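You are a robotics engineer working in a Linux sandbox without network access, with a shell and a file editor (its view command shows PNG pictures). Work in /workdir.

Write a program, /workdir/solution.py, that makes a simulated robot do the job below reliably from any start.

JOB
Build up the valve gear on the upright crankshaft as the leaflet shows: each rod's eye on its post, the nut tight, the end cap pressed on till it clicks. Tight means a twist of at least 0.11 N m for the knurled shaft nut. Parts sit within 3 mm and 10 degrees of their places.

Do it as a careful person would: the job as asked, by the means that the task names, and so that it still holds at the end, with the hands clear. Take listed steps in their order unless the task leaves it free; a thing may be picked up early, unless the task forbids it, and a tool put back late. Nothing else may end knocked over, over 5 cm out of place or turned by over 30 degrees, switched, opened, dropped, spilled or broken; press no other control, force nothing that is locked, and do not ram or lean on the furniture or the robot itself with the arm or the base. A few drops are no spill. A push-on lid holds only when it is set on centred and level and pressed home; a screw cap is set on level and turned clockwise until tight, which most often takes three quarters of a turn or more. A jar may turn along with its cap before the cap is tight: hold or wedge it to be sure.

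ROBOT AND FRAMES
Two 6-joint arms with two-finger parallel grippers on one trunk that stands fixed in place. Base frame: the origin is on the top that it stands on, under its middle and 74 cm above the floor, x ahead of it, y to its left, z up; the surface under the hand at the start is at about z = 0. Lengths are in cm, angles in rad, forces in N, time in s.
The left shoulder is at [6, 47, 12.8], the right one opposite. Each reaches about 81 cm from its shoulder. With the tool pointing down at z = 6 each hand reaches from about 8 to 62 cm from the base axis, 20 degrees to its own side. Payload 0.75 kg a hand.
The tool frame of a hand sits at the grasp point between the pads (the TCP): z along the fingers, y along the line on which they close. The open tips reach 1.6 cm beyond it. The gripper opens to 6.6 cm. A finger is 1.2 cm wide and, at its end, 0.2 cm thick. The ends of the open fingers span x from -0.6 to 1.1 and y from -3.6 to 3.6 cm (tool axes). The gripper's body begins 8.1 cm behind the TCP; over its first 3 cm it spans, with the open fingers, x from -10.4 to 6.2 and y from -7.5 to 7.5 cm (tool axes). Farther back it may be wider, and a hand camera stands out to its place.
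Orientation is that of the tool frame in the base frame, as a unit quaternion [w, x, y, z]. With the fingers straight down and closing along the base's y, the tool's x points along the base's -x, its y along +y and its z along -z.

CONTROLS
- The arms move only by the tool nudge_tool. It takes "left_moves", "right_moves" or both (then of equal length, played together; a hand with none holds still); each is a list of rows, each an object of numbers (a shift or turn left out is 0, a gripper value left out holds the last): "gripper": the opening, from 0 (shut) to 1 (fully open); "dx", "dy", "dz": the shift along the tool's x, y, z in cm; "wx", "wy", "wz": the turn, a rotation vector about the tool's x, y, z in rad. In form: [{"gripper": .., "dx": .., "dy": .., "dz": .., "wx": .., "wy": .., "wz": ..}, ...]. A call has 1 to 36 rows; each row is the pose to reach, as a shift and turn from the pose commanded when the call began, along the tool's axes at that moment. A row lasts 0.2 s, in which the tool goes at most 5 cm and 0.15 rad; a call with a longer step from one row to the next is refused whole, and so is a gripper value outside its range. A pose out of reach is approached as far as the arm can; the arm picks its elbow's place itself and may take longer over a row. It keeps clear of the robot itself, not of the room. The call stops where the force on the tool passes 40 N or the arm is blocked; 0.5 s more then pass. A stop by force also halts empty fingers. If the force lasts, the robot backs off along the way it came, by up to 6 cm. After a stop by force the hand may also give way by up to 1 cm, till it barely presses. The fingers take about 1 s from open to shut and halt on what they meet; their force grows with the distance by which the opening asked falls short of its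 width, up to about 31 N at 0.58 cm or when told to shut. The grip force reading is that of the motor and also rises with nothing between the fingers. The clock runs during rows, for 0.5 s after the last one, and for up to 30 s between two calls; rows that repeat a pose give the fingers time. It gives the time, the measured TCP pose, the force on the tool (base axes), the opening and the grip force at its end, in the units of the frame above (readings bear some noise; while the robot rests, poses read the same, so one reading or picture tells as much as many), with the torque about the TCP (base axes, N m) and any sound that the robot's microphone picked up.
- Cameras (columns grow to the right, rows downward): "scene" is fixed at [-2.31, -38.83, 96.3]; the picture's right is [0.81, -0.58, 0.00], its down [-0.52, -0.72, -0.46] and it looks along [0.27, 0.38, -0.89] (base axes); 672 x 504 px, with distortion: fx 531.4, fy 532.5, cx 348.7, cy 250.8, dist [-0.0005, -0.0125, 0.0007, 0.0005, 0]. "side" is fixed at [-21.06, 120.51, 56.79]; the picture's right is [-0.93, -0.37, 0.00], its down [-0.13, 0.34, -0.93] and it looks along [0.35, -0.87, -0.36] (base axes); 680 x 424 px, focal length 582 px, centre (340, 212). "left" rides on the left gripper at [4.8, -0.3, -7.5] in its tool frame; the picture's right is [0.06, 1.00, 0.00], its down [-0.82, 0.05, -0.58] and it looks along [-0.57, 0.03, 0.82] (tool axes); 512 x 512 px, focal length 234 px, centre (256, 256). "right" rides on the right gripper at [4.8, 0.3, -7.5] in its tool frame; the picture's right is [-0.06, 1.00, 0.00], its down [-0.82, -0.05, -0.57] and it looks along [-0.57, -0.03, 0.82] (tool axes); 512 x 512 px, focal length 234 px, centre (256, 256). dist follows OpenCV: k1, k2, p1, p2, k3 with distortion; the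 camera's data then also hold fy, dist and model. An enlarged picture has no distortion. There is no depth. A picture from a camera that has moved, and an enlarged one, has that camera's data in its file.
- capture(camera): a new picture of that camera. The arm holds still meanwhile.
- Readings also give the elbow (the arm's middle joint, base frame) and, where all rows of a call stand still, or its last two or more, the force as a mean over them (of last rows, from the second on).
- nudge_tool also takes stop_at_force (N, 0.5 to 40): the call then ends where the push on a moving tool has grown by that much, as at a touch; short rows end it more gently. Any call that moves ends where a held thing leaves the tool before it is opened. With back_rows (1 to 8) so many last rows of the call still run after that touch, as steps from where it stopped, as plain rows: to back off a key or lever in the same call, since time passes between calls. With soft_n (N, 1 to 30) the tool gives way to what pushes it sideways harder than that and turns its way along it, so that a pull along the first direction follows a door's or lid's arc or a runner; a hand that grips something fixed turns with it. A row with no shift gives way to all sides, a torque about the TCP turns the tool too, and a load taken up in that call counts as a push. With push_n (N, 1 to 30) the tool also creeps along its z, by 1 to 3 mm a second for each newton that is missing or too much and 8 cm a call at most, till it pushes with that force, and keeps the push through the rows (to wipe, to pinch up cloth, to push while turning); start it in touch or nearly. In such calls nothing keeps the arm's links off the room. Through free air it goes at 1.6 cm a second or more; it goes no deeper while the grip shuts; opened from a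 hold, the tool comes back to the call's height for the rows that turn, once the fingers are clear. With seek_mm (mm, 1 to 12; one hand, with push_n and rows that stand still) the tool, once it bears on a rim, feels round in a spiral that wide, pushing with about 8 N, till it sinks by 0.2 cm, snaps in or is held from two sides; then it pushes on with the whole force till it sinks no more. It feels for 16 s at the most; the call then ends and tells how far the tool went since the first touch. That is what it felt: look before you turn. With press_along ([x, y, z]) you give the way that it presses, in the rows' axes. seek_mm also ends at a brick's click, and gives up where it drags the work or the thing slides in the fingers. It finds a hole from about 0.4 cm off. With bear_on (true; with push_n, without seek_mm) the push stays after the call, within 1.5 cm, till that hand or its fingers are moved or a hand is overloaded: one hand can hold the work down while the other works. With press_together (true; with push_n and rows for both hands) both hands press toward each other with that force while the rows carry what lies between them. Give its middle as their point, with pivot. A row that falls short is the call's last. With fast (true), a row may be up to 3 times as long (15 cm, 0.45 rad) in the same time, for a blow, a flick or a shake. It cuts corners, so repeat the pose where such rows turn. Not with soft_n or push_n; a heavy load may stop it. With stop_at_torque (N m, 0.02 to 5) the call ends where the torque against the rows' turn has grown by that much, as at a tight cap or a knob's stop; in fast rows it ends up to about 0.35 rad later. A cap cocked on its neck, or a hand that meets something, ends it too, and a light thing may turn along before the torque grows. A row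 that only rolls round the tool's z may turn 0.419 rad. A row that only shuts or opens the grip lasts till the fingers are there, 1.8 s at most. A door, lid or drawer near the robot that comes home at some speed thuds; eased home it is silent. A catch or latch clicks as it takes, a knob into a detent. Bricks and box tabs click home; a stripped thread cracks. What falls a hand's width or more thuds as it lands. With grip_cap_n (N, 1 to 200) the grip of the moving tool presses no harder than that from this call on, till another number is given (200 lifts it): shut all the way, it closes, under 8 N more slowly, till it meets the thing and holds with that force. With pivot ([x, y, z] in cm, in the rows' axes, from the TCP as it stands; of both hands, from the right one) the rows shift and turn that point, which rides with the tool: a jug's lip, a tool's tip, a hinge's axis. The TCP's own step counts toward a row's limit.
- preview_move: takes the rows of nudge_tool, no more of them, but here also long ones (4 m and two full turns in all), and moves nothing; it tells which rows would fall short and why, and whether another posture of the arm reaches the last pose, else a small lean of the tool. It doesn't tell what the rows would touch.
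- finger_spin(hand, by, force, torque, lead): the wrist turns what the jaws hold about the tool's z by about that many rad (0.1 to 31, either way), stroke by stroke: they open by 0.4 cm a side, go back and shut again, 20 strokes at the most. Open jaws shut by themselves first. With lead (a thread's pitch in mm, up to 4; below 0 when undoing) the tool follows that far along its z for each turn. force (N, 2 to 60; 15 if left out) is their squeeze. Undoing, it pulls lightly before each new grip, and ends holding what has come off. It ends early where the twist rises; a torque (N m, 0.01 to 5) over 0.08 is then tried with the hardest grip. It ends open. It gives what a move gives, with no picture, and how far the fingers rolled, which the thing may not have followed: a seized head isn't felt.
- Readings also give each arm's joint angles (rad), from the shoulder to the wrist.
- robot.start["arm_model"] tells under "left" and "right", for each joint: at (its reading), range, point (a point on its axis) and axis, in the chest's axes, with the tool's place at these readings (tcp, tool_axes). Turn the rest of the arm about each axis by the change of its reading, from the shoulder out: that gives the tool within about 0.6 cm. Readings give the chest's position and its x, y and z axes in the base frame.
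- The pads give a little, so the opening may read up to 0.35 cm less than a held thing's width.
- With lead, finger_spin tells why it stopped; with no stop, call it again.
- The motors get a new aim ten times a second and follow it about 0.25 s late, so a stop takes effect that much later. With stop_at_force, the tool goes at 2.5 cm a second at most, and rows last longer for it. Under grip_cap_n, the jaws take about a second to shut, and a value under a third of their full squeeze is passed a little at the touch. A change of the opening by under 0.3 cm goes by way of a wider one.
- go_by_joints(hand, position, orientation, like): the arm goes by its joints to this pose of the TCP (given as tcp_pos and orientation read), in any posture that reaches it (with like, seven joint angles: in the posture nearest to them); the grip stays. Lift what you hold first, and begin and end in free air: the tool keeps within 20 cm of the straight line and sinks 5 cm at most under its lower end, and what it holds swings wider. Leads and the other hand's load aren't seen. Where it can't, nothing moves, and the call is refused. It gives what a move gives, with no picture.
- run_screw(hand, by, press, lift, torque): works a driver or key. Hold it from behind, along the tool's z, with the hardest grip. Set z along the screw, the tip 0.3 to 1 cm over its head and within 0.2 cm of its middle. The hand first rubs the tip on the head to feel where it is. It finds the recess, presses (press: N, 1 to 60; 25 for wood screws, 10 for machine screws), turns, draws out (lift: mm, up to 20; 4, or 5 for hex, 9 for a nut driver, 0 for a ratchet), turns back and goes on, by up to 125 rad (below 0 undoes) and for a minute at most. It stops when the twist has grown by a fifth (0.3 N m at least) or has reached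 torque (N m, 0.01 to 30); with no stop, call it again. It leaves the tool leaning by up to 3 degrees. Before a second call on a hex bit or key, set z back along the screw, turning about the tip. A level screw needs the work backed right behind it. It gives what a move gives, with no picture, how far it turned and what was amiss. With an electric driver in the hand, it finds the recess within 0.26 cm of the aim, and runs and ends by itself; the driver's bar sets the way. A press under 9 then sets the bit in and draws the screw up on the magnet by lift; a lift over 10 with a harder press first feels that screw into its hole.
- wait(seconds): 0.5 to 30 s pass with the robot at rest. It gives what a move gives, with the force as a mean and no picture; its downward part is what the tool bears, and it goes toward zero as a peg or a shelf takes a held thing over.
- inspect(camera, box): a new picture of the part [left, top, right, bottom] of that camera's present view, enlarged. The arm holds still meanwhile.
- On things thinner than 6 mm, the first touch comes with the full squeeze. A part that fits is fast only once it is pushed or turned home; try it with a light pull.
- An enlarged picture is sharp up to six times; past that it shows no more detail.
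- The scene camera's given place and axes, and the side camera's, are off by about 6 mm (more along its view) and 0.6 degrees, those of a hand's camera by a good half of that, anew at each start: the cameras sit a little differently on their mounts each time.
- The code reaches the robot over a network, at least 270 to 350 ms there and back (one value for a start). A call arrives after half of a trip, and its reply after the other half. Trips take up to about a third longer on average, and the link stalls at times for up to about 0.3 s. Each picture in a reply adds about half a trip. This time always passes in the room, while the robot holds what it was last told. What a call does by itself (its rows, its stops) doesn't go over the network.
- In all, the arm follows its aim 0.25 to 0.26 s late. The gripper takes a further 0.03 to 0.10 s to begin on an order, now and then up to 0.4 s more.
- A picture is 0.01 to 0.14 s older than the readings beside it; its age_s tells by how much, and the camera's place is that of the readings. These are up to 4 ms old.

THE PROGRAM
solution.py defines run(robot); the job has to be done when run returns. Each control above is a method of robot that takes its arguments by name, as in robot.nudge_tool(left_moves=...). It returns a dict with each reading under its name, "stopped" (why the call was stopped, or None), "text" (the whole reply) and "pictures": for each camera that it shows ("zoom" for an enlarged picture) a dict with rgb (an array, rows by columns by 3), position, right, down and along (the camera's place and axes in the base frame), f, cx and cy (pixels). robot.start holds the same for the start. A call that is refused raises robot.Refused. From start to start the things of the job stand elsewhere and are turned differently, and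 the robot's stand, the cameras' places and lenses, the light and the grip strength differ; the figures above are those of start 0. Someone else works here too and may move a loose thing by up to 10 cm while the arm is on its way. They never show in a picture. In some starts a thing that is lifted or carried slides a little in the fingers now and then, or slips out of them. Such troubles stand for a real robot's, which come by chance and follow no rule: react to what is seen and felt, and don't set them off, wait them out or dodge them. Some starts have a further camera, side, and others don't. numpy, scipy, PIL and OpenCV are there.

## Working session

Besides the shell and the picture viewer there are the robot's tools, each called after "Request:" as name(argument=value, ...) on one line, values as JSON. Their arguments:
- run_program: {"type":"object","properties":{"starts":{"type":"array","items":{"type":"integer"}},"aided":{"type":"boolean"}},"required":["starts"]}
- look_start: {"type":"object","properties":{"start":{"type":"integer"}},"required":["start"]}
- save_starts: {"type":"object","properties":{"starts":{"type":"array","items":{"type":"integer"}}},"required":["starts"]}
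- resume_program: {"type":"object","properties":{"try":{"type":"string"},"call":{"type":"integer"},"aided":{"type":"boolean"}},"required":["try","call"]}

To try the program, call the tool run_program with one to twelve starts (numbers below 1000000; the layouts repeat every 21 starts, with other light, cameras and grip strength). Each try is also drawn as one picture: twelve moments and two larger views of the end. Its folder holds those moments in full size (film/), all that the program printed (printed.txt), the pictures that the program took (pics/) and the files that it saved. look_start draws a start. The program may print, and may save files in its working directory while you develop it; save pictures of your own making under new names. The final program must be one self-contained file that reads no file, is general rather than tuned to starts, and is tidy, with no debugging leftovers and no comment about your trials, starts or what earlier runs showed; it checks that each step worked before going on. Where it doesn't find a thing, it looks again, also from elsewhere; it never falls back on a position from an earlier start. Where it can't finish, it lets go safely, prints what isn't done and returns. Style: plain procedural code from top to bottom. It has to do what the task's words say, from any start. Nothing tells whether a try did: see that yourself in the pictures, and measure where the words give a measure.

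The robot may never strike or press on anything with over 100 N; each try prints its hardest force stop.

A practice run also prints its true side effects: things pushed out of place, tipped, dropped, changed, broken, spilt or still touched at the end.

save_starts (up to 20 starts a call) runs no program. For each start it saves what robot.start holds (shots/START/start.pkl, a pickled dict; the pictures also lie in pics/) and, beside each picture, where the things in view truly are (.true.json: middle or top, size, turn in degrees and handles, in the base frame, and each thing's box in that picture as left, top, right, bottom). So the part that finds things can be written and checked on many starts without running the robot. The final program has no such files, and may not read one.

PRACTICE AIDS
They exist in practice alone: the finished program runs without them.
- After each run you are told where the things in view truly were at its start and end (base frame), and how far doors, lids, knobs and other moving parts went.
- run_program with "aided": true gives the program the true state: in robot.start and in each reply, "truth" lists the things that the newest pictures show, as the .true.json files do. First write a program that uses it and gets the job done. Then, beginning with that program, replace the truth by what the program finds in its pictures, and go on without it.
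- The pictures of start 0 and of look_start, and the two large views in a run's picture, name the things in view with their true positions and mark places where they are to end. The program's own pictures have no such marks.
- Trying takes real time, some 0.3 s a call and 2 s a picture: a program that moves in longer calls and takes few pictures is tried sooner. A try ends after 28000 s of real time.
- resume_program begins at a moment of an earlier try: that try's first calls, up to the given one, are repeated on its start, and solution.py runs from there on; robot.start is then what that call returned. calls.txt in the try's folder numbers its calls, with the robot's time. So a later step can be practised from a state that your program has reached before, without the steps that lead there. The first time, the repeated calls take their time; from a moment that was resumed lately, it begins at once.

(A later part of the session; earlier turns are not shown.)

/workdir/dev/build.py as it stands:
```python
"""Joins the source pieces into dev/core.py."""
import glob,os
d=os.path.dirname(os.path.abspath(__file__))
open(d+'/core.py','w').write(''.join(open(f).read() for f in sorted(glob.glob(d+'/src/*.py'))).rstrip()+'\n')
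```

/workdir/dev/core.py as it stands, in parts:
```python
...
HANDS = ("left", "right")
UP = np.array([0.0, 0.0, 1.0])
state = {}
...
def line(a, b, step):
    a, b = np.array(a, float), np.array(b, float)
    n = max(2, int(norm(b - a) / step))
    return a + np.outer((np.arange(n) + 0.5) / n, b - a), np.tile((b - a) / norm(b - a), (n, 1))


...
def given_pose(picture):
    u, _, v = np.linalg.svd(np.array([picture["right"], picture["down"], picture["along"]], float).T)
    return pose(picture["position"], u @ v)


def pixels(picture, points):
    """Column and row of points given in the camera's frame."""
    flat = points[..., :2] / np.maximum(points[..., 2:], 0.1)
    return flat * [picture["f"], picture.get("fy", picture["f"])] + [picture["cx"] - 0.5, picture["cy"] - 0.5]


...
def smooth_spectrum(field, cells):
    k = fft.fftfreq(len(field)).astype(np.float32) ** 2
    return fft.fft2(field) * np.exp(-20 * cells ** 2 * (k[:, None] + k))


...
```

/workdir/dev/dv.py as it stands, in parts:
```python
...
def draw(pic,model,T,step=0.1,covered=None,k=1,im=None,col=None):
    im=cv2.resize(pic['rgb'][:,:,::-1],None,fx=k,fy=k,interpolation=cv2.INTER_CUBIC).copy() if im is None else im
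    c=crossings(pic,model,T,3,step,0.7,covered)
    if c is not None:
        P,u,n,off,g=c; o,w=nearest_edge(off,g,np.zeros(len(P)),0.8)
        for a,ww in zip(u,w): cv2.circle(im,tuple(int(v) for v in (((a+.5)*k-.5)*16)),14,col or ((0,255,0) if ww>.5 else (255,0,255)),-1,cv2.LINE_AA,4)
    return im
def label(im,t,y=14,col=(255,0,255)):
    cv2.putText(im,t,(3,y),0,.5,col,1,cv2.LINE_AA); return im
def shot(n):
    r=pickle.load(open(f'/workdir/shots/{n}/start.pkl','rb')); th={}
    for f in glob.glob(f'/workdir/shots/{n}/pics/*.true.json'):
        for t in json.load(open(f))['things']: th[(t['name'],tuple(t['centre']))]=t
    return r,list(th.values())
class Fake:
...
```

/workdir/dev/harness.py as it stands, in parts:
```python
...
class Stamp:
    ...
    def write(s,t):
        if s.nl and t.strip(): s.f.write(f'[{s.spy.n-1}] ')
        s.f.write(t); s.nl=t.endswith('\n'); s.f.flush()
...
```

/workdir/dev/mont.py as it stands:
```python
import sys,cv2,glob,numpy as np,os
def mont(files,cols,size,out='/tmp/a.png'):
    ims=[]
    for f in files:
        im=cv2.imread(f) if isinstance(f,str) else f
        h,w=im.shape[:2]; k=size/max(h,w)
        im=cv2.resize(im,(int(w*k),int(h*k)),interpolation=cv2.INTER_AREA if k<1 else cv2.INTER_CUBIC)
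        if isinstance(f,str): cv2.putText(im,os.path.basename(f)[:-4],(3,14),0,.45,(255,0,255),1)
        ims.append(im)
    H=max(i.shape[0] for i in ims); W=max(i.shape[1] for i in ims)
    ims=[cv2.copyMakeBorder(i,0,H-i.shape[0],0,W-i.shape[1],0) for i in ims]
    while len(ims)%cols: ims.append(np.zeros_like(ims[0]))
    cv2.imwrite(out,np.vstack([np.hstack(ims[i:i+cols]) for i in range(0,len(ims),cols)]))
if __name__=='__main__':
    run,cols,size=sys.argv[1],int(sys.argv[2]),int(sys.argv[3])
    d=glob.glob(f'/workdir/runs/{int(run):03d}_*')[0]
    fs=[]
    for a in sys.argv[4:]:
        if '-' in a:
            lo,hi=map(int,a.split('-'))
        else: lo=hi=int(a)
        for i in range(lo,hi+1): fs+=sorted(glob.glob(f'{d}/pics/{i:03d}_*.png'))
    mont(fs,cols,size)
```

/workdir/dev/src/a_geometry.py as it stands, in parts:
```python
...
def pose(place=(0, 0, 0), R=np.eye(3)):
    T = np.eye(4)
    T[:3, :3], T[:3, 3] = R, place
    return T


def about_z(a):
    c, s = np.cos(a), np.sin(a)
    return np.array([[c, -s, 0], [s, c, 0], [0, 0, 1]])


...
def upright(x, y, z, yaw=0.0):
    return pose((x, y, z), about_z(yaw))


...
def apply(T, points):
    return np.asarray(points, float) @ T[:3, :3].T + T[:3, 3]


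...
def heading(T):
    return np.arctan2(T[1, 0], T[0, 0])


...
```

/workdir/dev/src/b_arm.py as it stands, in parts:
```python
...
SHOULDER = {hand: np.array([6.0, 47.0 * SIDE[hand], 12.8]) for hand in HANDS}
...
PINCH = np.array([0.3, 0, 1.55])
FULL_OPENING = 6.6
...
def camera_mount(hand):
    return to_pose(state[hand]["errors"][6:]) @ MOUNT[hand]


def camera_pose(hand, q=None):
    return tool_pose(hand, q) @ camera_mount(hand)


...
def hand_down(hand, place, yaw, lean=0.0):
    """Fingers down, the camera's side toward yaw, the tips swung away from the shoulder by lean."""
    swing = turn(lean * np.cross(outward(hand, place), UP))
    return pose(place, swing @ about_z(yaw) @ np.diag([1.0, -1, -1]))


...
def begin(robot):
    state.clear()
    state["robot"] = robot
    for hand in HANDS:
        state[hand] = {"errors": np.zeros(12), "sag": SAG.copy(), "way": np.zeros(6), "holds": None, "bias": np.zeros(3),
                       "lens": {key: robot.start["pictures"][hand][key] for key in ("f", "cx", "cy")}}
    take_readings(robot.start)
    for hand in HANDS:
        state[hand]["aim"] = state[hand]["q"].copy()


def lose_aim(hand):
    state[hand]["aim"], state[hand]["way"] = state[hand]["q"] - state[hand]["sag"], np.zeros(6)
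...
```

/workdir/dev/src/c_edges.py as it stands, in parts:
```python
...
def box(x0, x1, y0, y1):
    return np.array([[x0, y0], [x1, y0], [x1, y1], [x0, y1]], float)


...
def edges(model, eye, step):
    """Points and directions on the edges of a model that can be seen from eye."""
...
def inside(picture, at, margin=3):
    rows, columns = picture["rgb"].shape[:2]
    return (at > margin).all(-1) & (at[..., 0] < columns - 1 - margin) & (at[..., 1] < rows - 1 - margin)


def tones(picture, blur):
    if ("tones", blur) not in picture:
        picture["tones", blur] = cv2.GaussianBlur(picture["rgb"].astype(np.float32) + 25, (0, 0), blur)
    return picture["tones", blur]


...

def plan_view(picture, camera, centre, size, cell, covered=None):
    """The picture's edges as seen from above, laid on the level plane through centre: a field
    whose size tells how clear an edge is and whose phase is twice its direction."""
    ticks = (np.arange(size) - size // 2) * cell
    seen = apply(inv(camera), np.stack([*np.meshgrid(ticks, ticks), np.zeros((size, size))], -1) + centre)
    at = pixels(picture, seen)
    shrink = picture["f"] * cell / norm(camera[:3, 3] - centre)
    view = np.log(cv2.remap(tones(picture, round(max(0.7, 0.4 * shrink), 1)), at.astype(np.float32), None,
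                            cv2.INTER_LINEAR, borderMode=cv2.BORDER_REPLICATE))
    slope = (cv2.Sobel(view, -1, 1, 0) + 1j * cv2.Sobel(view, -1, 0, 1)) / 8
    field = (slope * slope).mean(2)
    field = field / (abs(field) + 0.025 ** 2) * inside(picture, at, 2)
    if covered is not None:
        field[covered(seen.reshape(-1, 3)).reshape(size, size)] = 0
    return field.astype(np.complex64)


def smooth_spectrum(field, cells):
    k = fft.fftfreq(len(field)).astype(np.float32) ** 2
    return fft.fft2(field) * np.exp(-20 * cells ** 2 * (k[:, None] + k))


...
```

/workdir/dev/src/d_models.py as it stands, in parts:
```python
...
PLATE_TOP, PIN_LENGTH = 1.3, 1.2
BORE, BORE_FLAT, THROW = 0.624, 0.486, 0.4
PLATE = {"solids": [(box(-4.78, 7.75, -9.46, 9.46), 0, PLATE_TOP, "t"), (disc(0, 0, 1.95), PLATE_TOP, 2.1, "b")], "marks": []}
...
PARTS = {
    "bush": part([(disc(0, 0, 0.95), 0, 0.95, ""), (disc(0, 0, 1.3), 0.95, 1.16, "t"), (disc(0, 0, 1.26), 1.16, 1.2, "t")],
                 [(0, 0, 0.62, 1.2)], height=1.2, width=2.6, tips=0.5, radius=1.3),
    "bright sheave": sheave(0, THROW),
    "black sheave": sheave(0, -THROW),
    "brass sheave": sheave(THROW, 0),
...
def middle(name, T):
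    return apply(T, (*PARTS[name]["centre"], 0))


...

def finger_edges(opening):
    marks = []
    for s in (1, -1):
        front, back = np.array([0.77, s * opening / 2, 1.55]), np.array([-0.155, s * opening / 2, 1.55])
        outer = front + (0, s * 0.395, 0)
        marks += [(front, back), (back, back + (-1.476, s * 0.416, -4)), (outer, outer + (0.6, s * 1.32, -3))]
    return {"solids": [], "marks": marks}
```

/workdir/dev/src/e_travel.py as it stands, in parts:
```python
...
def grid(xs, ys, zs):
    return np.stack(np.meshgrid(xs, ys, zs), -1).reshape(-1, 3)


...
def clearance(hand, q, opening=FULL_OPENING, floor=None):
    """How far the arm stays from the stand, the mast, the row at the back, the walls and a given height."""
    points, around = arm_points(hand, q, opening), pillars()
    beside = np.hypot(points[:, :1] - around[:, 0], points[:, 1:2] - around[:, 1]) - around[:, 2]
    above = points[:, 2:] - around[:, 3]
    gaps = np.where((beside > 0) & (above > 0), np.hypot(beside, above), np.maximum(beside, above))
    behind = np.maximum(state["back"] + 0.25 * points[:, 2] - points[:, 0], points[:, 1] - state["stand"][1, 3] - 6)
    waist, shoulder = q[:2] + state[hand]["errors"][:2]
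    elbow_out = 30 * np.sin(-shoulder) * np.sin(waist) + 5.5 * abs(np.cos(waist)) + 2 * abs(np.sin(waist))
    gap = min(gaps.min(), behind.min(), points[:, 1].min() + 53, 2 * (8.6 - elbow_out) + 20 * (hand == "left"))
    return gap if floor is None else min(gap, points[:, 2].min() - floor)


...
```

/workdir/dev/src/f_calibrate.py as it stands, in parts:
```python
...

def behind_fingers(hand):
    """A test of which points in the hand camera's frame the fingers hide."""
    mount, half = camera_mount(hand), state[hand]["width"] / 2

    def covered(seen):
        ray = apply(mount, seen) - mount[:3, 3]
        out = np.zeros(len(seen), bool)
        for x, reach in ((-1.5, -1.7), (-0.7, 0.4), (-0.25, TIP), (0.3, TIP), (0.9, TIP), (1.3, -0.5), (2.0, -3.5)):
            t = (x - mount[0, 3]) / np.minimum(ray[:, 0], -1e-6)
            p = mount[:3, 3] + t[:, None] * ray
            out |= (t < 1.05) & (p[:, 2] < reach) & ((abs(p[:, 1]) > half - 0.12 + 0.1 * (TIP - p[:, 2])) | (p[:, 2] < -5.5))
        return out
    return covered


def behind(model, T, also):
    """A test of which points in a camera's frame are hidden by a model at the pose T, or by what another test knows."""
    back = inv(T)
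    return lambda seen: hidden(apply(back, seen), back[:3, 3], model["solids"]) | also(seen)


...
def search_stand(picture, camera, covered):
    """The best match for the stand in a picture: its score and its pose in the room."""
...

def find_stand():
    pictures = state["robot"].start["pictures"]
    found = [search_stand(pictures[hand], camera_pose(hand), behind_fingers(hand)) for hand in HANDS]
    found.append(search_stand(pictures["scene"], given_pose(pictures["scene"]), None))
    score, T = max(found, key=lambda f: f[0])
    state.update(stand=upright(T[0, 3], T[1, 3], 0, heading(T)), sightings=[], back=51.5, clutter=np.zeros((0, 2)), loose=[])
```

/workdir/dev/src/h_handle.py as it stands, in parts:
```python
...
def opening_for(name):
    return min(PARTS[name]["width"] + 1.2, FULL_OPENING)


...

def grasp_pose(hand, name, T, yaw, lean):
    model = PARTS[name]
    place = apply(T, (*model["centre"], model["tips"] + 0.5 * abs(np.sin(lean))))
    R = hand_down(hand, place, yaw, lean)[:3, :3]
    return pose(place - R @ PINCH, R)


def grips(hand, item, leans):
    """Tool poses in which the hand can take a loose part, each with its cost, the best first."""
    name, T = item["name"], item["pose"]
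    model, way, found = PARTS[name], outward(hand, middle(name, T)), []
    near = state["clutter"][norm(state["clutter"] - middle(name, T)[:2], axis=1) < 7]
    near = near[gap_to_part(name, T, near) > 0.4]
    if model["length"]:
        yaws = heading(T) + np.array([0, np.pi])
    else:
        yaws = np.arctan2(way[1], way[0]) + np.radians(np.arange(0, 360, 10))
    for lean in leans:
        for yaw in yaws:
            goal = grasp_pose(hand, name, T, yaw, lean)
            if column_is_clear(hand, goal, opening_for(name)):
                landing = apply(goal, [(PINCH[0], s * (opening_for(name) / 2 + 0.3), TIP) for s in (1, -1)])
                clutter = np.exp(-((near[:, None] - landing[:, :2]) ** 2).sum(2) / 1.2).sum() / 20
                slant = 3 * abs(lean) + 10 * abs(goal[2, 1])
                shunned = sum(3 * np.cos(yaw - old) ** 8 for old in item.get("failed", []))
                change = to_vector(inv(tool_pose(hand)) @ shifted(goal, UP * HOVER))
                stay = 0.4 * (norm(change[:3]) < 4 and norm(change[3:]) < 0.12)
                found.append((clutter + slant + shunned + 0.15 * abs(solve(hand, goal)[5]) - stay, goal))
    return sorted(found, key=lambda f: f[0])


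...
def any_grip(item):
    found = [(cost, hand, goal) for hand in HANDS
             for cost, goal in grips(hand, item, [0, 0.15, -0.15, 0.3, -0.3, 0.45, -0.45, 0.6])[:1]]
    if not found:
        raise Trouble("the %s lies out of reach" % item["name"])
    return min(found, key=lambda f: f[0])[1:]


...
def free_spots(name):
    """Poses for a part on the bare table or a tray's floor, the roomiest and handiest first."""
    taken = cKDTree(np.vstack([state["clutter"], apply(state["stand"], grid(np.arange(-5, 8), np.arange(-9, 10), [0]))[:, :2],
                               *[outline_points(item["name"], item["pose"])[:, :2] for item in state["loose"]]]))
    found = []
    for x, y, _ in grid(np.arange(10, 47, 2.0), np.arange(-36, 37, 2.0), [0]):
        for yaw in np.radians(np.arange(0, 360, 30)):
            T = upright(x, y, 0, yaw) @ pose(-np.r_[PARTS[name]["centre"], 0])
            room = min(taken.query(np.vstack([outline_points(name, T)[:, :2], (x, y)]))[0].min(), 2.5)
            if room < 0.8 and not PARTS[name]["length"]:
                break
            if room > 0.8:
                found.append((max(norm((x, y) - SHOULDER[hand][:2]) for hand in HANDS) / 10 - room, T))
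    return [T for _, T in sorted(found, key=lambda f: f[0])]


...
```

View /tmp/a.png

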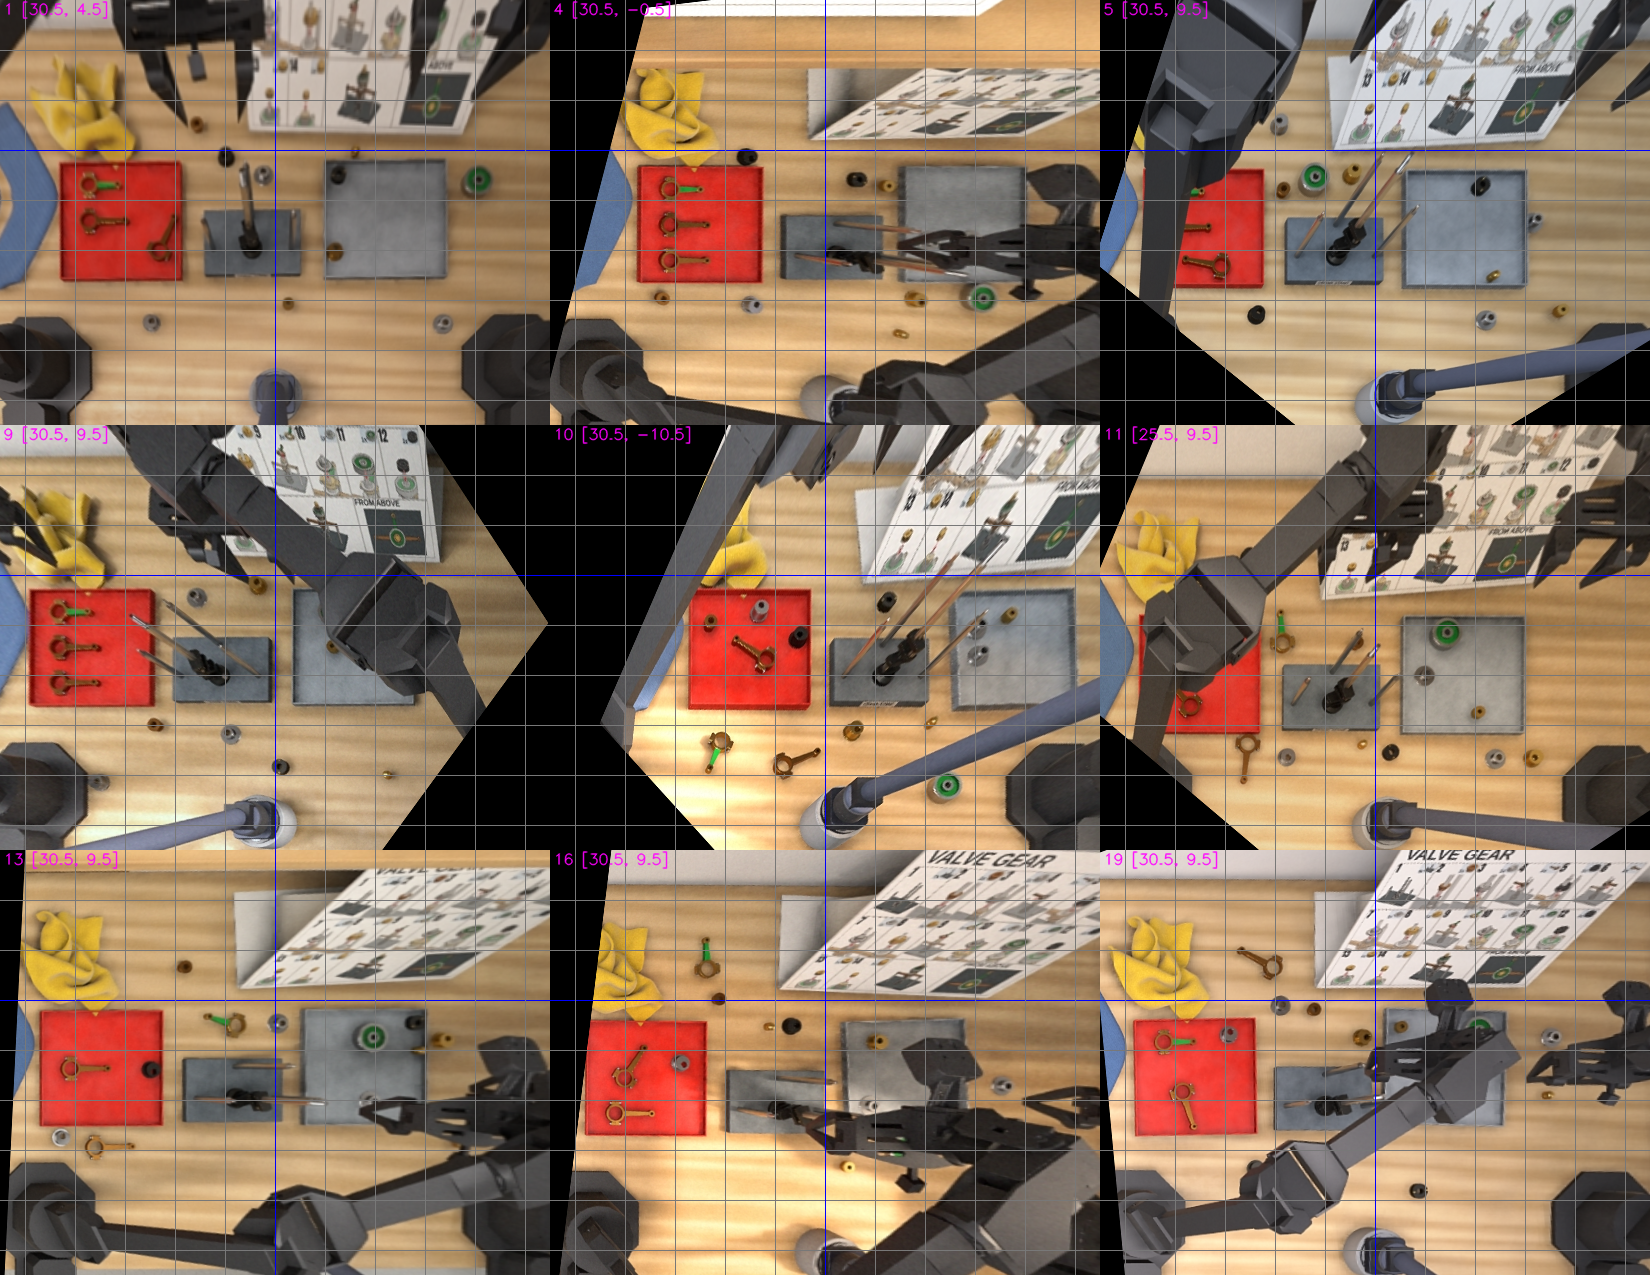

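```bash
cd /workdir; cat > /tmp/t.py <<'E'
import sys; sys.path.insert(0,'/workdir/dev')
from dv import *
ims=[]
for n in range(21):
    r,th=shot(n); st=[t for t in th if 'stand' in t['name']][0]['centre']
    print(n,st[:2],[(t['centre'],t['size'],t['yaw']) for t in th if 'leaflet' in t['name']],[(t['centre']) for t in th if 'duster' in t['name']])
    if n in (1,4,10,11): ims+= [label(r['pictures'][h]['rgb'][:,:,::-1].copy(),f'{n} {h}') for h in HANDS]
mont(ims,4,400)
E
python3 /tmp/t.py
```

```text
0 [30.5, 9.5] [] []
1 [30.5, 4.5] [] []
2 [30.5, 9.5] [] []
3 [30.5, 9.5] [([61.0, -9.5, 13.3], [42.0, 19.3, 26.5], -90.0)] []
4 [30.5, -0.5] [] []
5 [30.5, 9.5] [] []
6 [30.5, 4.5] [] []
7 [30.5, 9.5] [] []
8 [30.5, 9.5] [] []
9 [30.5, 9.5] [] []
10 [30.5, -10.5] [] [[56.2, 22.4, 1.9]]
11 [25.5, 9.5] [([56.3, -8.8, 13.3], [42.0, 19.3, 26.5], -85.0)] []
12 [30.5, 9.5] [] []
13 [30.5, 9.5] [([61.2, -12.6, 13.3], [42.0, 19.3, 26.5], -88.0)] []
14 [30.5, -0.5] [] []
15 [30.5, 9.5] [] []
16 [30.5, 9.5] [] []
17 [30.5, 9.5] [] []
18 [30.5, 9.5] [] []
19 [30.5, 9.5] [] []
20 [30.5, 9.5] [] []
```

View /tmp/a.png

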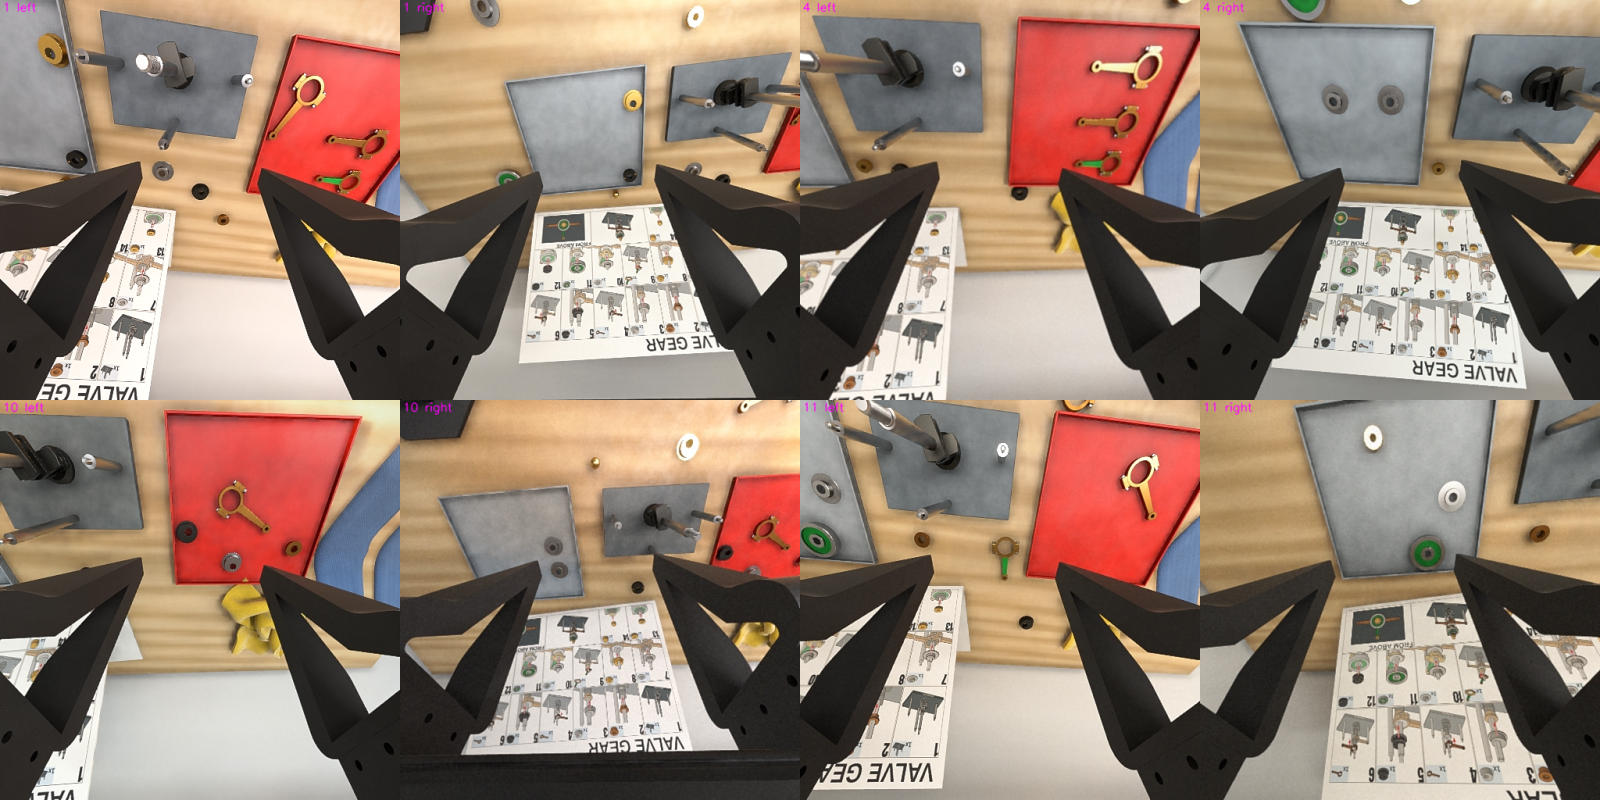

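```bash
cd /workdir; cat > /tmp/t.py <<'E'
import sys; sys.path.insert(0,'/workdir/dev')
from dv import *
ims=[]
for n in (3,11,13):
    r,th=shot(n); t=[t for t in th if 'leaflet' in t['name']][0]; L=upright(*t['centre'][:2],0,np.radians(t['yaw']+90))@pose((-9.65,0,0))
    p=r['pictures']['scene']; cam=given_pose(p)
    for back in (9.65,14):
        a=np.arctan2(back,26.5); ys,s=np.meshgrid(np.arange(25,-25,-0.08),np.arange(33,-3,-0.08))
        P=apply(L,np.stack([s*np.sin(a),ys,s*np.cos(a)],-1)); at=pixels(p,apply(inv(cam),P)).astype(np.float32)
        im=cv2.remap(p['rgb'][:,:,::-1],at,None,cv2.INTER_CUBIC)
        for y in (-21,21): cv2.line(im,(int((25-y)/.08),0),(int((25-y)/.08),449),(255,0,0),1)
        for z in (0,np.hypot(back,26.5)): cv2.line(im,(0,int((33-z)/.08)),(624,int((33-z)/.08)),(255,0,0),1)
        ims.append(label(im,f'{n} {back}'))
mont(ims,2,625)
E
python3 /tmp/t.py
```

```text
(no output)
```

View /tmp/a.png

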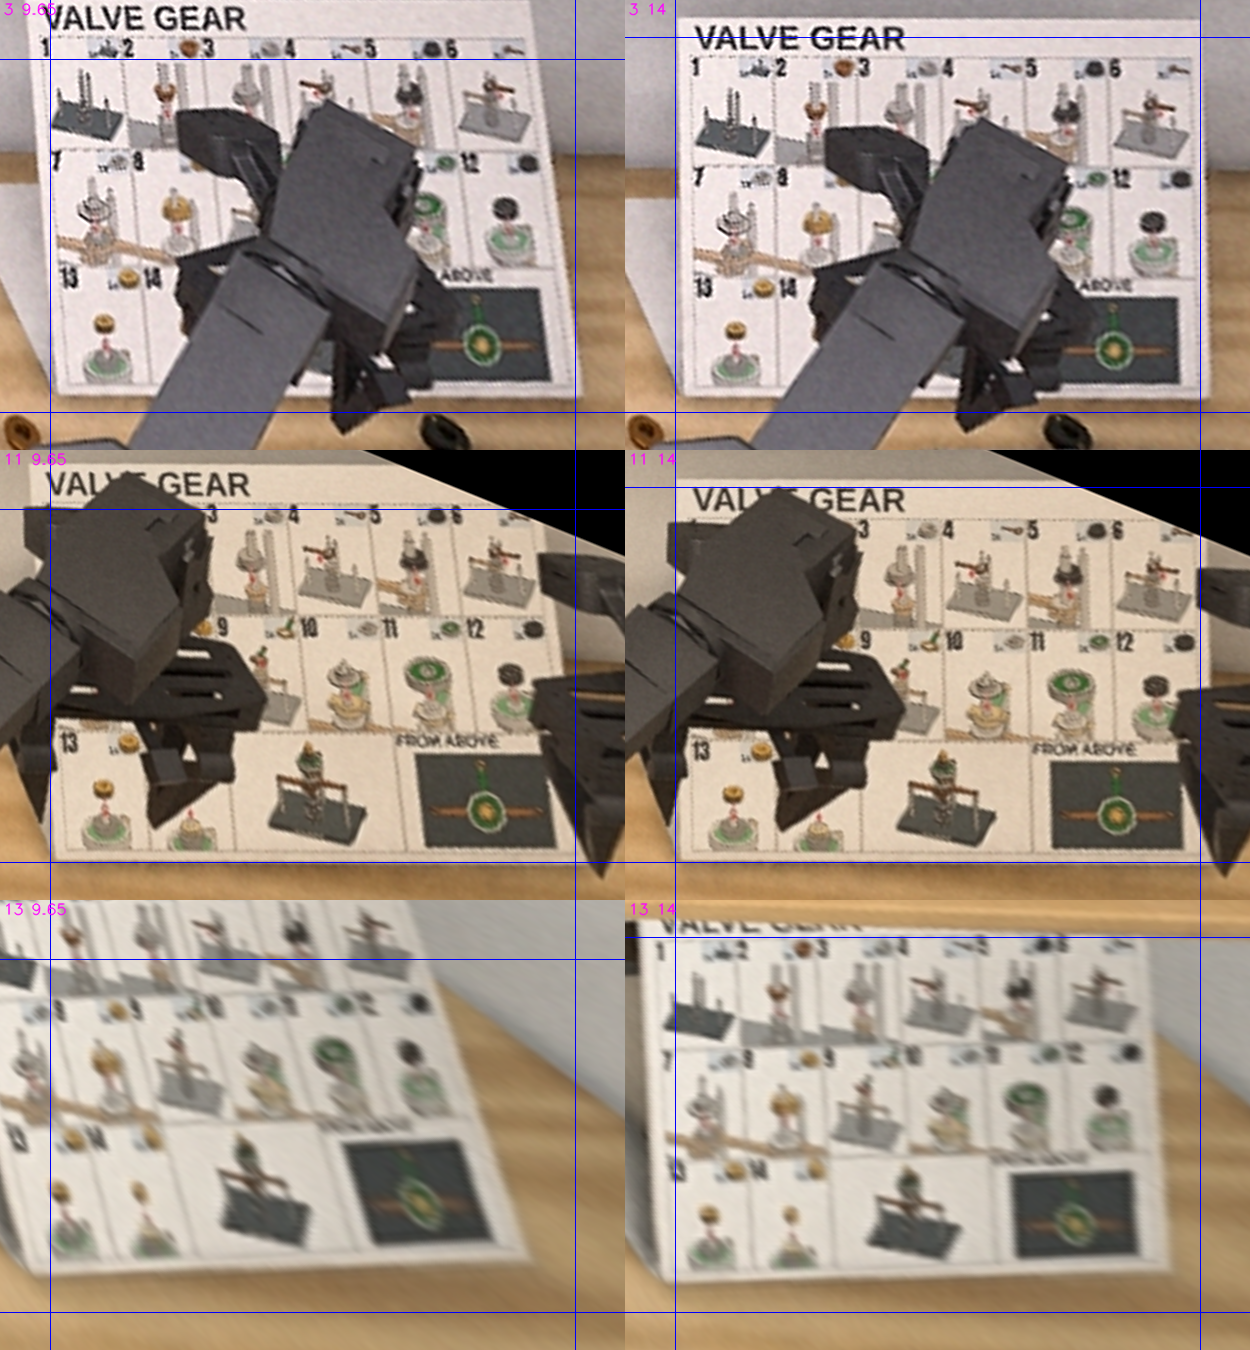

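```bash
cd /workdir; python3 - <<'E'
p='dev/src/c_edges.py'; s=open(p).read()
a=s.index("def plan_view("); b=s.index("def smooth_spectrum")
s=s[:a]+'''def edge_field(view):
    """A field whose size tells how clear an edge is and whose phase is twice the direction across it."""
    view = np.log(view)
    slope = (cv2.Sobel(view, -1, 1, 0) + 1j * cv2.Sobel(view, -1, 0, 1)) / 8
    field = (slope * slope).mean(2)
    return (field / (abs(field) + 0.025 ** 2)).astype(np.complex64)


def plan_view(picture, camera, centre, size, cell, covered=None):
    """The picture's edge field as seen from above, laid on the level plane through centre."""
    ticks = (np.arange(size) - size // 2) * cell
    seen = apply(inv(camera), np.stack([*np.meshgrid(ticks, ticks), np.zeros((size, size))], -1) + centre)
    at = pixels(picture, seen)
    shrink = picture["f"] * cell / norm(camera[:3, 3] - centre)
    view = cv2.remap(tones(picture, round(max(0.7, 0.4 * shrink), 1)), at.astype(np.float32), None,
                     cv2.INTER_LINEAR, borderMode=cv2.BORDER_REPLICATE)
    field = edge_field(view) * inside(picture, at, 2)
    if covered is not None:
        field[covered(seen.reshape(-1, 3)).reshape(size, size)] = 0
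    return field


'''+s[b:]
open(p,'w').write(s)
p='dev/src/d_models.py'; s=open(p).read()
s=s.replace('''def finger_edges(''','''def leaflet_edges():
    """The outline of the leaflet's face and of its dark panel; its frame lies under the middle of its foot."""
    marks = []
    for outline_ in (box(-21, 21, 0, 29.7), box(-19.5, -8.9, 0.9, 8.0)):
        corners = [(0.3 + s * np.sin(LEAFLET_LEAN), y, 0.3 + s * np.cos(LEAFLET_LEAN)) for y, s in outline_]
        marks += list(zip(corners, corners[1:] + corners[:1]))
    return {"solids": [], "marks": marks}


def finger_edges(''').replace("outline_ in","frame in").replace("in outline_]","in frame]")
s=s.replace("BORE, BORE_FLAT, THROW =","LEAFLET_LEAN = 0.49\nBORE, BORE_FLAT, THROW =")
open(p,'w').write(s)
p='dev/src/e_travel.py'; s=open(p).read()
s=s.replace('''    behind = np.maximum(state["back"] + 0.25 * points[:, 2] - points[:, 0], points[:, 1] - state["stand"][1, 3] - 6)
''','''    x, y, z = apply(inv(state["leaflet"]), points).T
    leaflet = np.max([z * np.sin(LEAFLET_LEAN) - x * np.cos(LEAFLET_LEAN), -x, abs(y) - 21, z - 26.5], axis=0) - 0.6
''').replace("gaps.min(), behind.min(),","gaps.min(), leaflet.min(),").replace("the row at the back","the leaflet")
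open(p,'w').write(s)
p='dev/src/b_arm.py'; s=open(p).read()
s=s.replace('''        state[hand]["aim"] = state[hand]["q"].copy()


def lose''','''        state[hand].update(aim=state[hand]["q"], first=state[hand]["q"])


def lose''')
open(p,'w').write(s)
p='dev/src/f_calibrate.py'; s=open(p).read()
a=s.index("def find_stand(")
s=s[:a]+'''def start_views():
    """The first pictures, each with its camera's pose and a test of what the fingers hide."""
    pictures = state["robot"].start["pictures"]
    return ([(pictures[hand], camera_pose(hand, state[hand]["first"]), behind_fingers(hand, FULL_OPENING)) for hand in HANDS]
            + [(pictures["scene"], given_pose(pictures["scene"]), None)])


def find_stand():
    score, T = max((search_stand(*view) for view in start_views()), key=lambda f: f[0])
    state.update(stand=upright(T[0, 3], T[1, 3], 0, heading(T)), sightings=[], clutter=np.zeros((0, 2)), loose=[])


def find_leaflet():
    """Finds the leaflet, which stands behind the work, so that the hands can keep off it."""
    points, ways = edges(leaflet_edges(), np.array([-20, 0, 30]), 1.3)
    places, best = grid(np.arange(38, 66, 0.7), np.arange(-45, 45, 0.7), [0]), []
    views = [(picture, inv(camera), fft.ifft2(smooth_spectrum(edge_field(tones(picture, 0.7)), 2.0)))
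             for picture, camera, _ in start_views()]
    for yaw in np.radians(np.arange(-10, 11, 2)):
        scores = 0
        for picture, back, field in views:
            at, ahead = (pixels(picture, apply(back, places[:, None] + p @ about_z(yaw).T)) for p in (points, points + 0.1 * ways))
            use, along = inside(picture, at), (ahead - at) @ [1, 1j]
            columns, rows = np.rint(at * use[..., None]).astype(int).transpose(2, 0, 1)
            scores = scores - (field[rows, columns] * np.conj(along) ** 2 / (abs(along) ** 2 + 1e-9) * use).real.mean(1)
        best.append((scores.max(), upright(*places[scores.argmax()], yaw)))
    state["leaflet"] = max(best, key=lambda f: f[0])[1]
    state['dbg']=max(best, key=lambda f: f[0])[0]
'''
s=s.replace('''def behind_fingers(hand):''','''def behind_fingers(hand, opening=None):''').replace('''camera_mount(hand), state[hand]["width"] / 2''','''camera_mount(hand), (opening or state[hand]["width"]) / 2''')
open(p,'w').write(s)
p='dev/src/h_handle.py'; s=open(p).read()
a=s.index("def grasp_pose("); b=s.index("def grips(")
s=s[:a]+'''def grasp_pose(hand, name, T, yaw, lean):
    """A leaning hand pinches near the lower corner of its pads, high enough for both fingertips to clear the table."""
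    model, place = PARTS[name], middle(name, T)
    R = hand_down(hand, place, yaw, lean)[:3, :3]
    corner = 0.7 * np.clip(R[2, 0], -0.55, 0.55)
    height = (0.46 - abs(corner)) * abs(R[2, 0]) + max(model["tips"], 0.1 + (opening_for(name) / 2 + 0.1) * abs(R[2, 1]))
    return pose(place + UP * height - R @ (PINCH - (corner, 0, 0)), R)


'''+s[b:]
s=s.replace("0.45, -0.45, 0.6])","0.45, -0.45, 0.6, -0.6, -0.75])")
s=s.replace('''found.append((max(norm((x, y) - SHOULDER[hand][:2]) for hand in HANDS) / 10 - room, T))''','''found.append((np.hypot(x - 14, y) / 10 - room, T))''')
open(p,'w').write(s)
E
python3 dev/build.py
cat > /tmp/t.py <<'E'
import sys; sys.path.insert(0,'/workdir/dev')
from dv import *
ims=[]
for n in range(21):
    r,th=shot(n); begin(Fake(r)); t0=time.time(); find_leaflet(); L=state['leaflet']; st=[t for t in th if 'stand' in t['name']][0]['centre']
    print(n,L[:2,3],L[:2,3]-st[:2],round(np.degrees(heading(L))),round(state['dbg'],2),[(t['centre'],t['yaw']) for t in th if 'leaflet' in t['name']],'%.1f'%(time.time()-t0))
    p=r['pictures']['scene']; ims.append(label(draw(p,leaflet_edges(),inv(given_pose(p))@L,1.0,col=(255,0,255)),str(n)))
mont(ims[:20],5,380)
E
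python3 /tmp/t.py
```

```text
Traceback (most recent call last):
  File "/tmp/t.py", line 5, in <module>
    r,th=shot(n); begin(Fake(r)); t0=time.time(); find_leaflet(); L=state['leaflet']; st=[t for t in th if 'stand' in t['name']][0]['centre']
                                                  ~~~~~~~~~~~~^^
  File "/workdir/dev/core.py", line 871, in find_leaflet
    views = [(picture, inv(camera), fft.ifft2(smooth_spectrum(edge_field(tones(picture, 0.7)), 2.0)))
                                              ~~~~~~~~~~~~~~~^^^^^^^^^^^^^^^^^^^^^^^^^^^^^^^^^^^^^^
  File "/workdir/dev/core.py", line 452, in smooth_spectrum
    return fft.fft2(field) * np.exp(-20 * cells ** 2 * (k[:, None] + k))
           ~~~~~~~~~~~~~~~~^~~~~~~~~~~~~~~~~~~~~~~~~~~~~~~~~~~~~~~~~~~~~
ValueError: operands could not be broadcast together with shapes (504,672) (504,504) 
```

View /tmp/a.png

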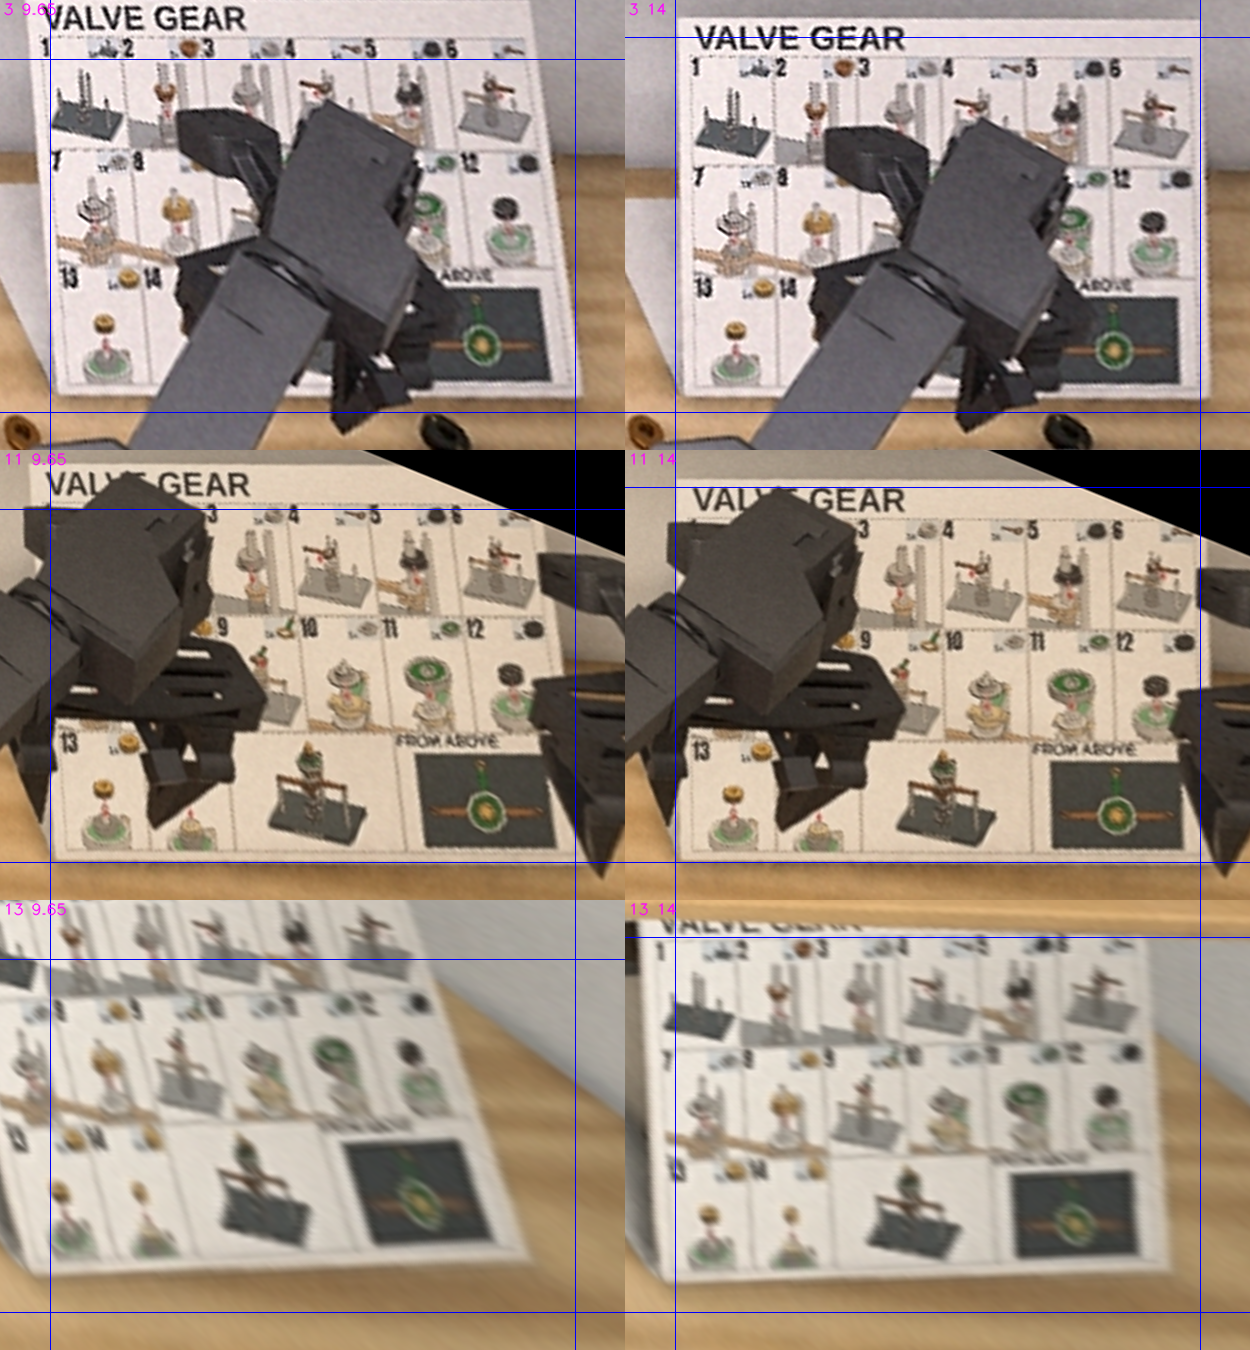

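```bash
cd /workdir; python3 - <<'E'
p='dev/src/c_edges.py'; s=open(p).read()
s=s.replace('''    k = fft.fftfreq(len(field)).astype(np.float32) ** 2
    return fft.fft2(field) * np.exp(-20 * cells ** 2 * (k[:, None] + k))''','''    rows, columns = (fft.fftfreq(n).astype(np.float32) ** 2 for n in field.shape)
    return fft.fft2(field) * np.exp(-20 * cells ** 2 * (rows[:, None] + columns))''')
open(p,'w').write(s)
E
python3 dev/build.py
cat > /tmp/t.py <<'E'
import sys; sys.path.insert(0,'/workdir/dev')
from dv import *
import core
ims=[]; sv=core.start_views; out={}
for n in range(21):
    r,th=shot(n); begin(Fake(r)); st=[t for t in th if 'stand' in t['name']][0]['centre']
    core.start_views=sv; find_leaflet(); L0=state['leaflet']; s0=state['dbg']
    vs=[]
    for v in sv()[:2]:
        s,T=search_stand(*v); vs.append((v[0],upright(st[0]-1.5,st[1],0)@inv(T)@v[1] if s>0.68 else v[1],v[2]))
    vs.append(sv()[2]); core.start_views=lambda:vs
    t0=time.time(); find_leaflet(); L=state['leaflet']; out[n]=L
    print(n,'raw',L0[:2,3],round(s0,2),'cal',L[:2,3],L[:2,3]-st[:2],round(np.degrees(heading(L))),round(state['dbg'],2),[(t['centre'],t['yaw']) for t in th if 'leaflet' in t['name']],'%.1f'%(time.time()-t0))
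    p=r['pictures']['scene']; ims.append(label(draw(p,leaflet_edges(),inv(given_pose(p))@L,1.0,col=(255,0,255)),str(n)))
pickle.dump(out,open('/workdir/dev/leaflets.pkl','wb'))
mont(ims[:20],5,380)
E
python3 /tmp/t.py
```

```text
0 raw [54.1 -6.5] 0.75 cal [53.4 -6.5] [ 22.9 -16. ] -2 0.73 [] 5.5
1 raw [ 53.4 -15.6] 0.73 cal [ 52.7 -15.6] [ 22.2 -20.1] -2 0.88 [] 5.0
2 raw [ 52.  -14.2] 0.75 cal [ 51.3 -12.8] [ 20.8 -22.3] 2 0.81 [] 3.7
3 raw [ 52.7 -10.7] 0.66 cal [ 51.3 -10. ] [ 20.8 -19.5] 0 0.67 [([61.0, -9.5, 13.3], -90.0)] 3.8
4 raw [ 52.7 -18.4] 0.48 cal [ 52. -17.] [ 21.5 -16.5] 0 0.79 [] 4.5
5 raw [ 49.9 -10.7] 0.68 cal [ 50.6 -10.7] [ 20.1 -20.2] 4 0.81 [] 4.9
6 raw [ 54.8 -17.7] 0.55 cal [ 54.1 -14.9] [ 23.6 -19.4] 6 0.55 [] 4.1
7 raw [52.7 -9.3] 0.56 cal [52.7 -8.6] [ 22.2 -18.1] 2 0.73 [] 4.3
8 raw [ 53.4 -10. ] 0.82 cal [52.7 -9.3] [ 22.2 -18.8] 2 0.94 [] 3.6
9 raw [ 53.4 -11.4] 0.58 cal [ 52.7 -12.1] [ 22.2 -21.6] -2 0.55 [] 4.0
10 raw [ 48.5 -27.5] 0.58 cal [ 49.9 -28.2] [ 19.4 -17.7] 4 0.68 [] 5.0
11 raw [47.1 -7.9] 0.47 cal [47.1 -9.3] [ 21.6 -18.8] 4 0.54 [([56.3, -8.8, 13.3], -85.0)] 3.8
12 raw [48.5 -5.8] 0.48 cal [49.2 -8.6] [ 18.7 -18.1] 2 0.51 [] 4.5
13 raw [ 52.7 -12.1] 0.77 cal [ 52.7 -12.8] [ 22.2 -22.3] 2 0.85 [([61.2, -12.6, 13.3], -88.0)] 3.7
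14 raw [ 52.  -21.2] 0.59 cal [ 52.  -20.5] [ 21.5 -20. ] -2 0.66 [] 3.7
15 raw [ 51.3 -10. ] 0.57 cal [52.  -9.3] [ 21.5 -18.8] 2 0.71 [] 3.8
16 raw [ 51.3 -11.4] 0.71 cal [ 51.3 -10.7] [ 20.8 -20.2] -2 0.72 [] 3.7
17 raw [50.6 -8.6] 0.72 cal [51.3 -7.2] [ 20.8 -16.7] 0 0.88 [] 3.9
18 raw [52.7 -7.2] 0.73 cal [52.7 -7.2] [ 22.2 -16.7] 4 0.92 [] 3.5
19 raw [51.3 -7.9] 0.58 cal [52.7 -9.3] [ 22.2 -18.8] 0 0.88 [] 3.9
20 raw [49.9 -7.2] 0.52 cal [50.6 -8.6] [ 20.1 -18.1] -6 0.51 [] 3.6
```

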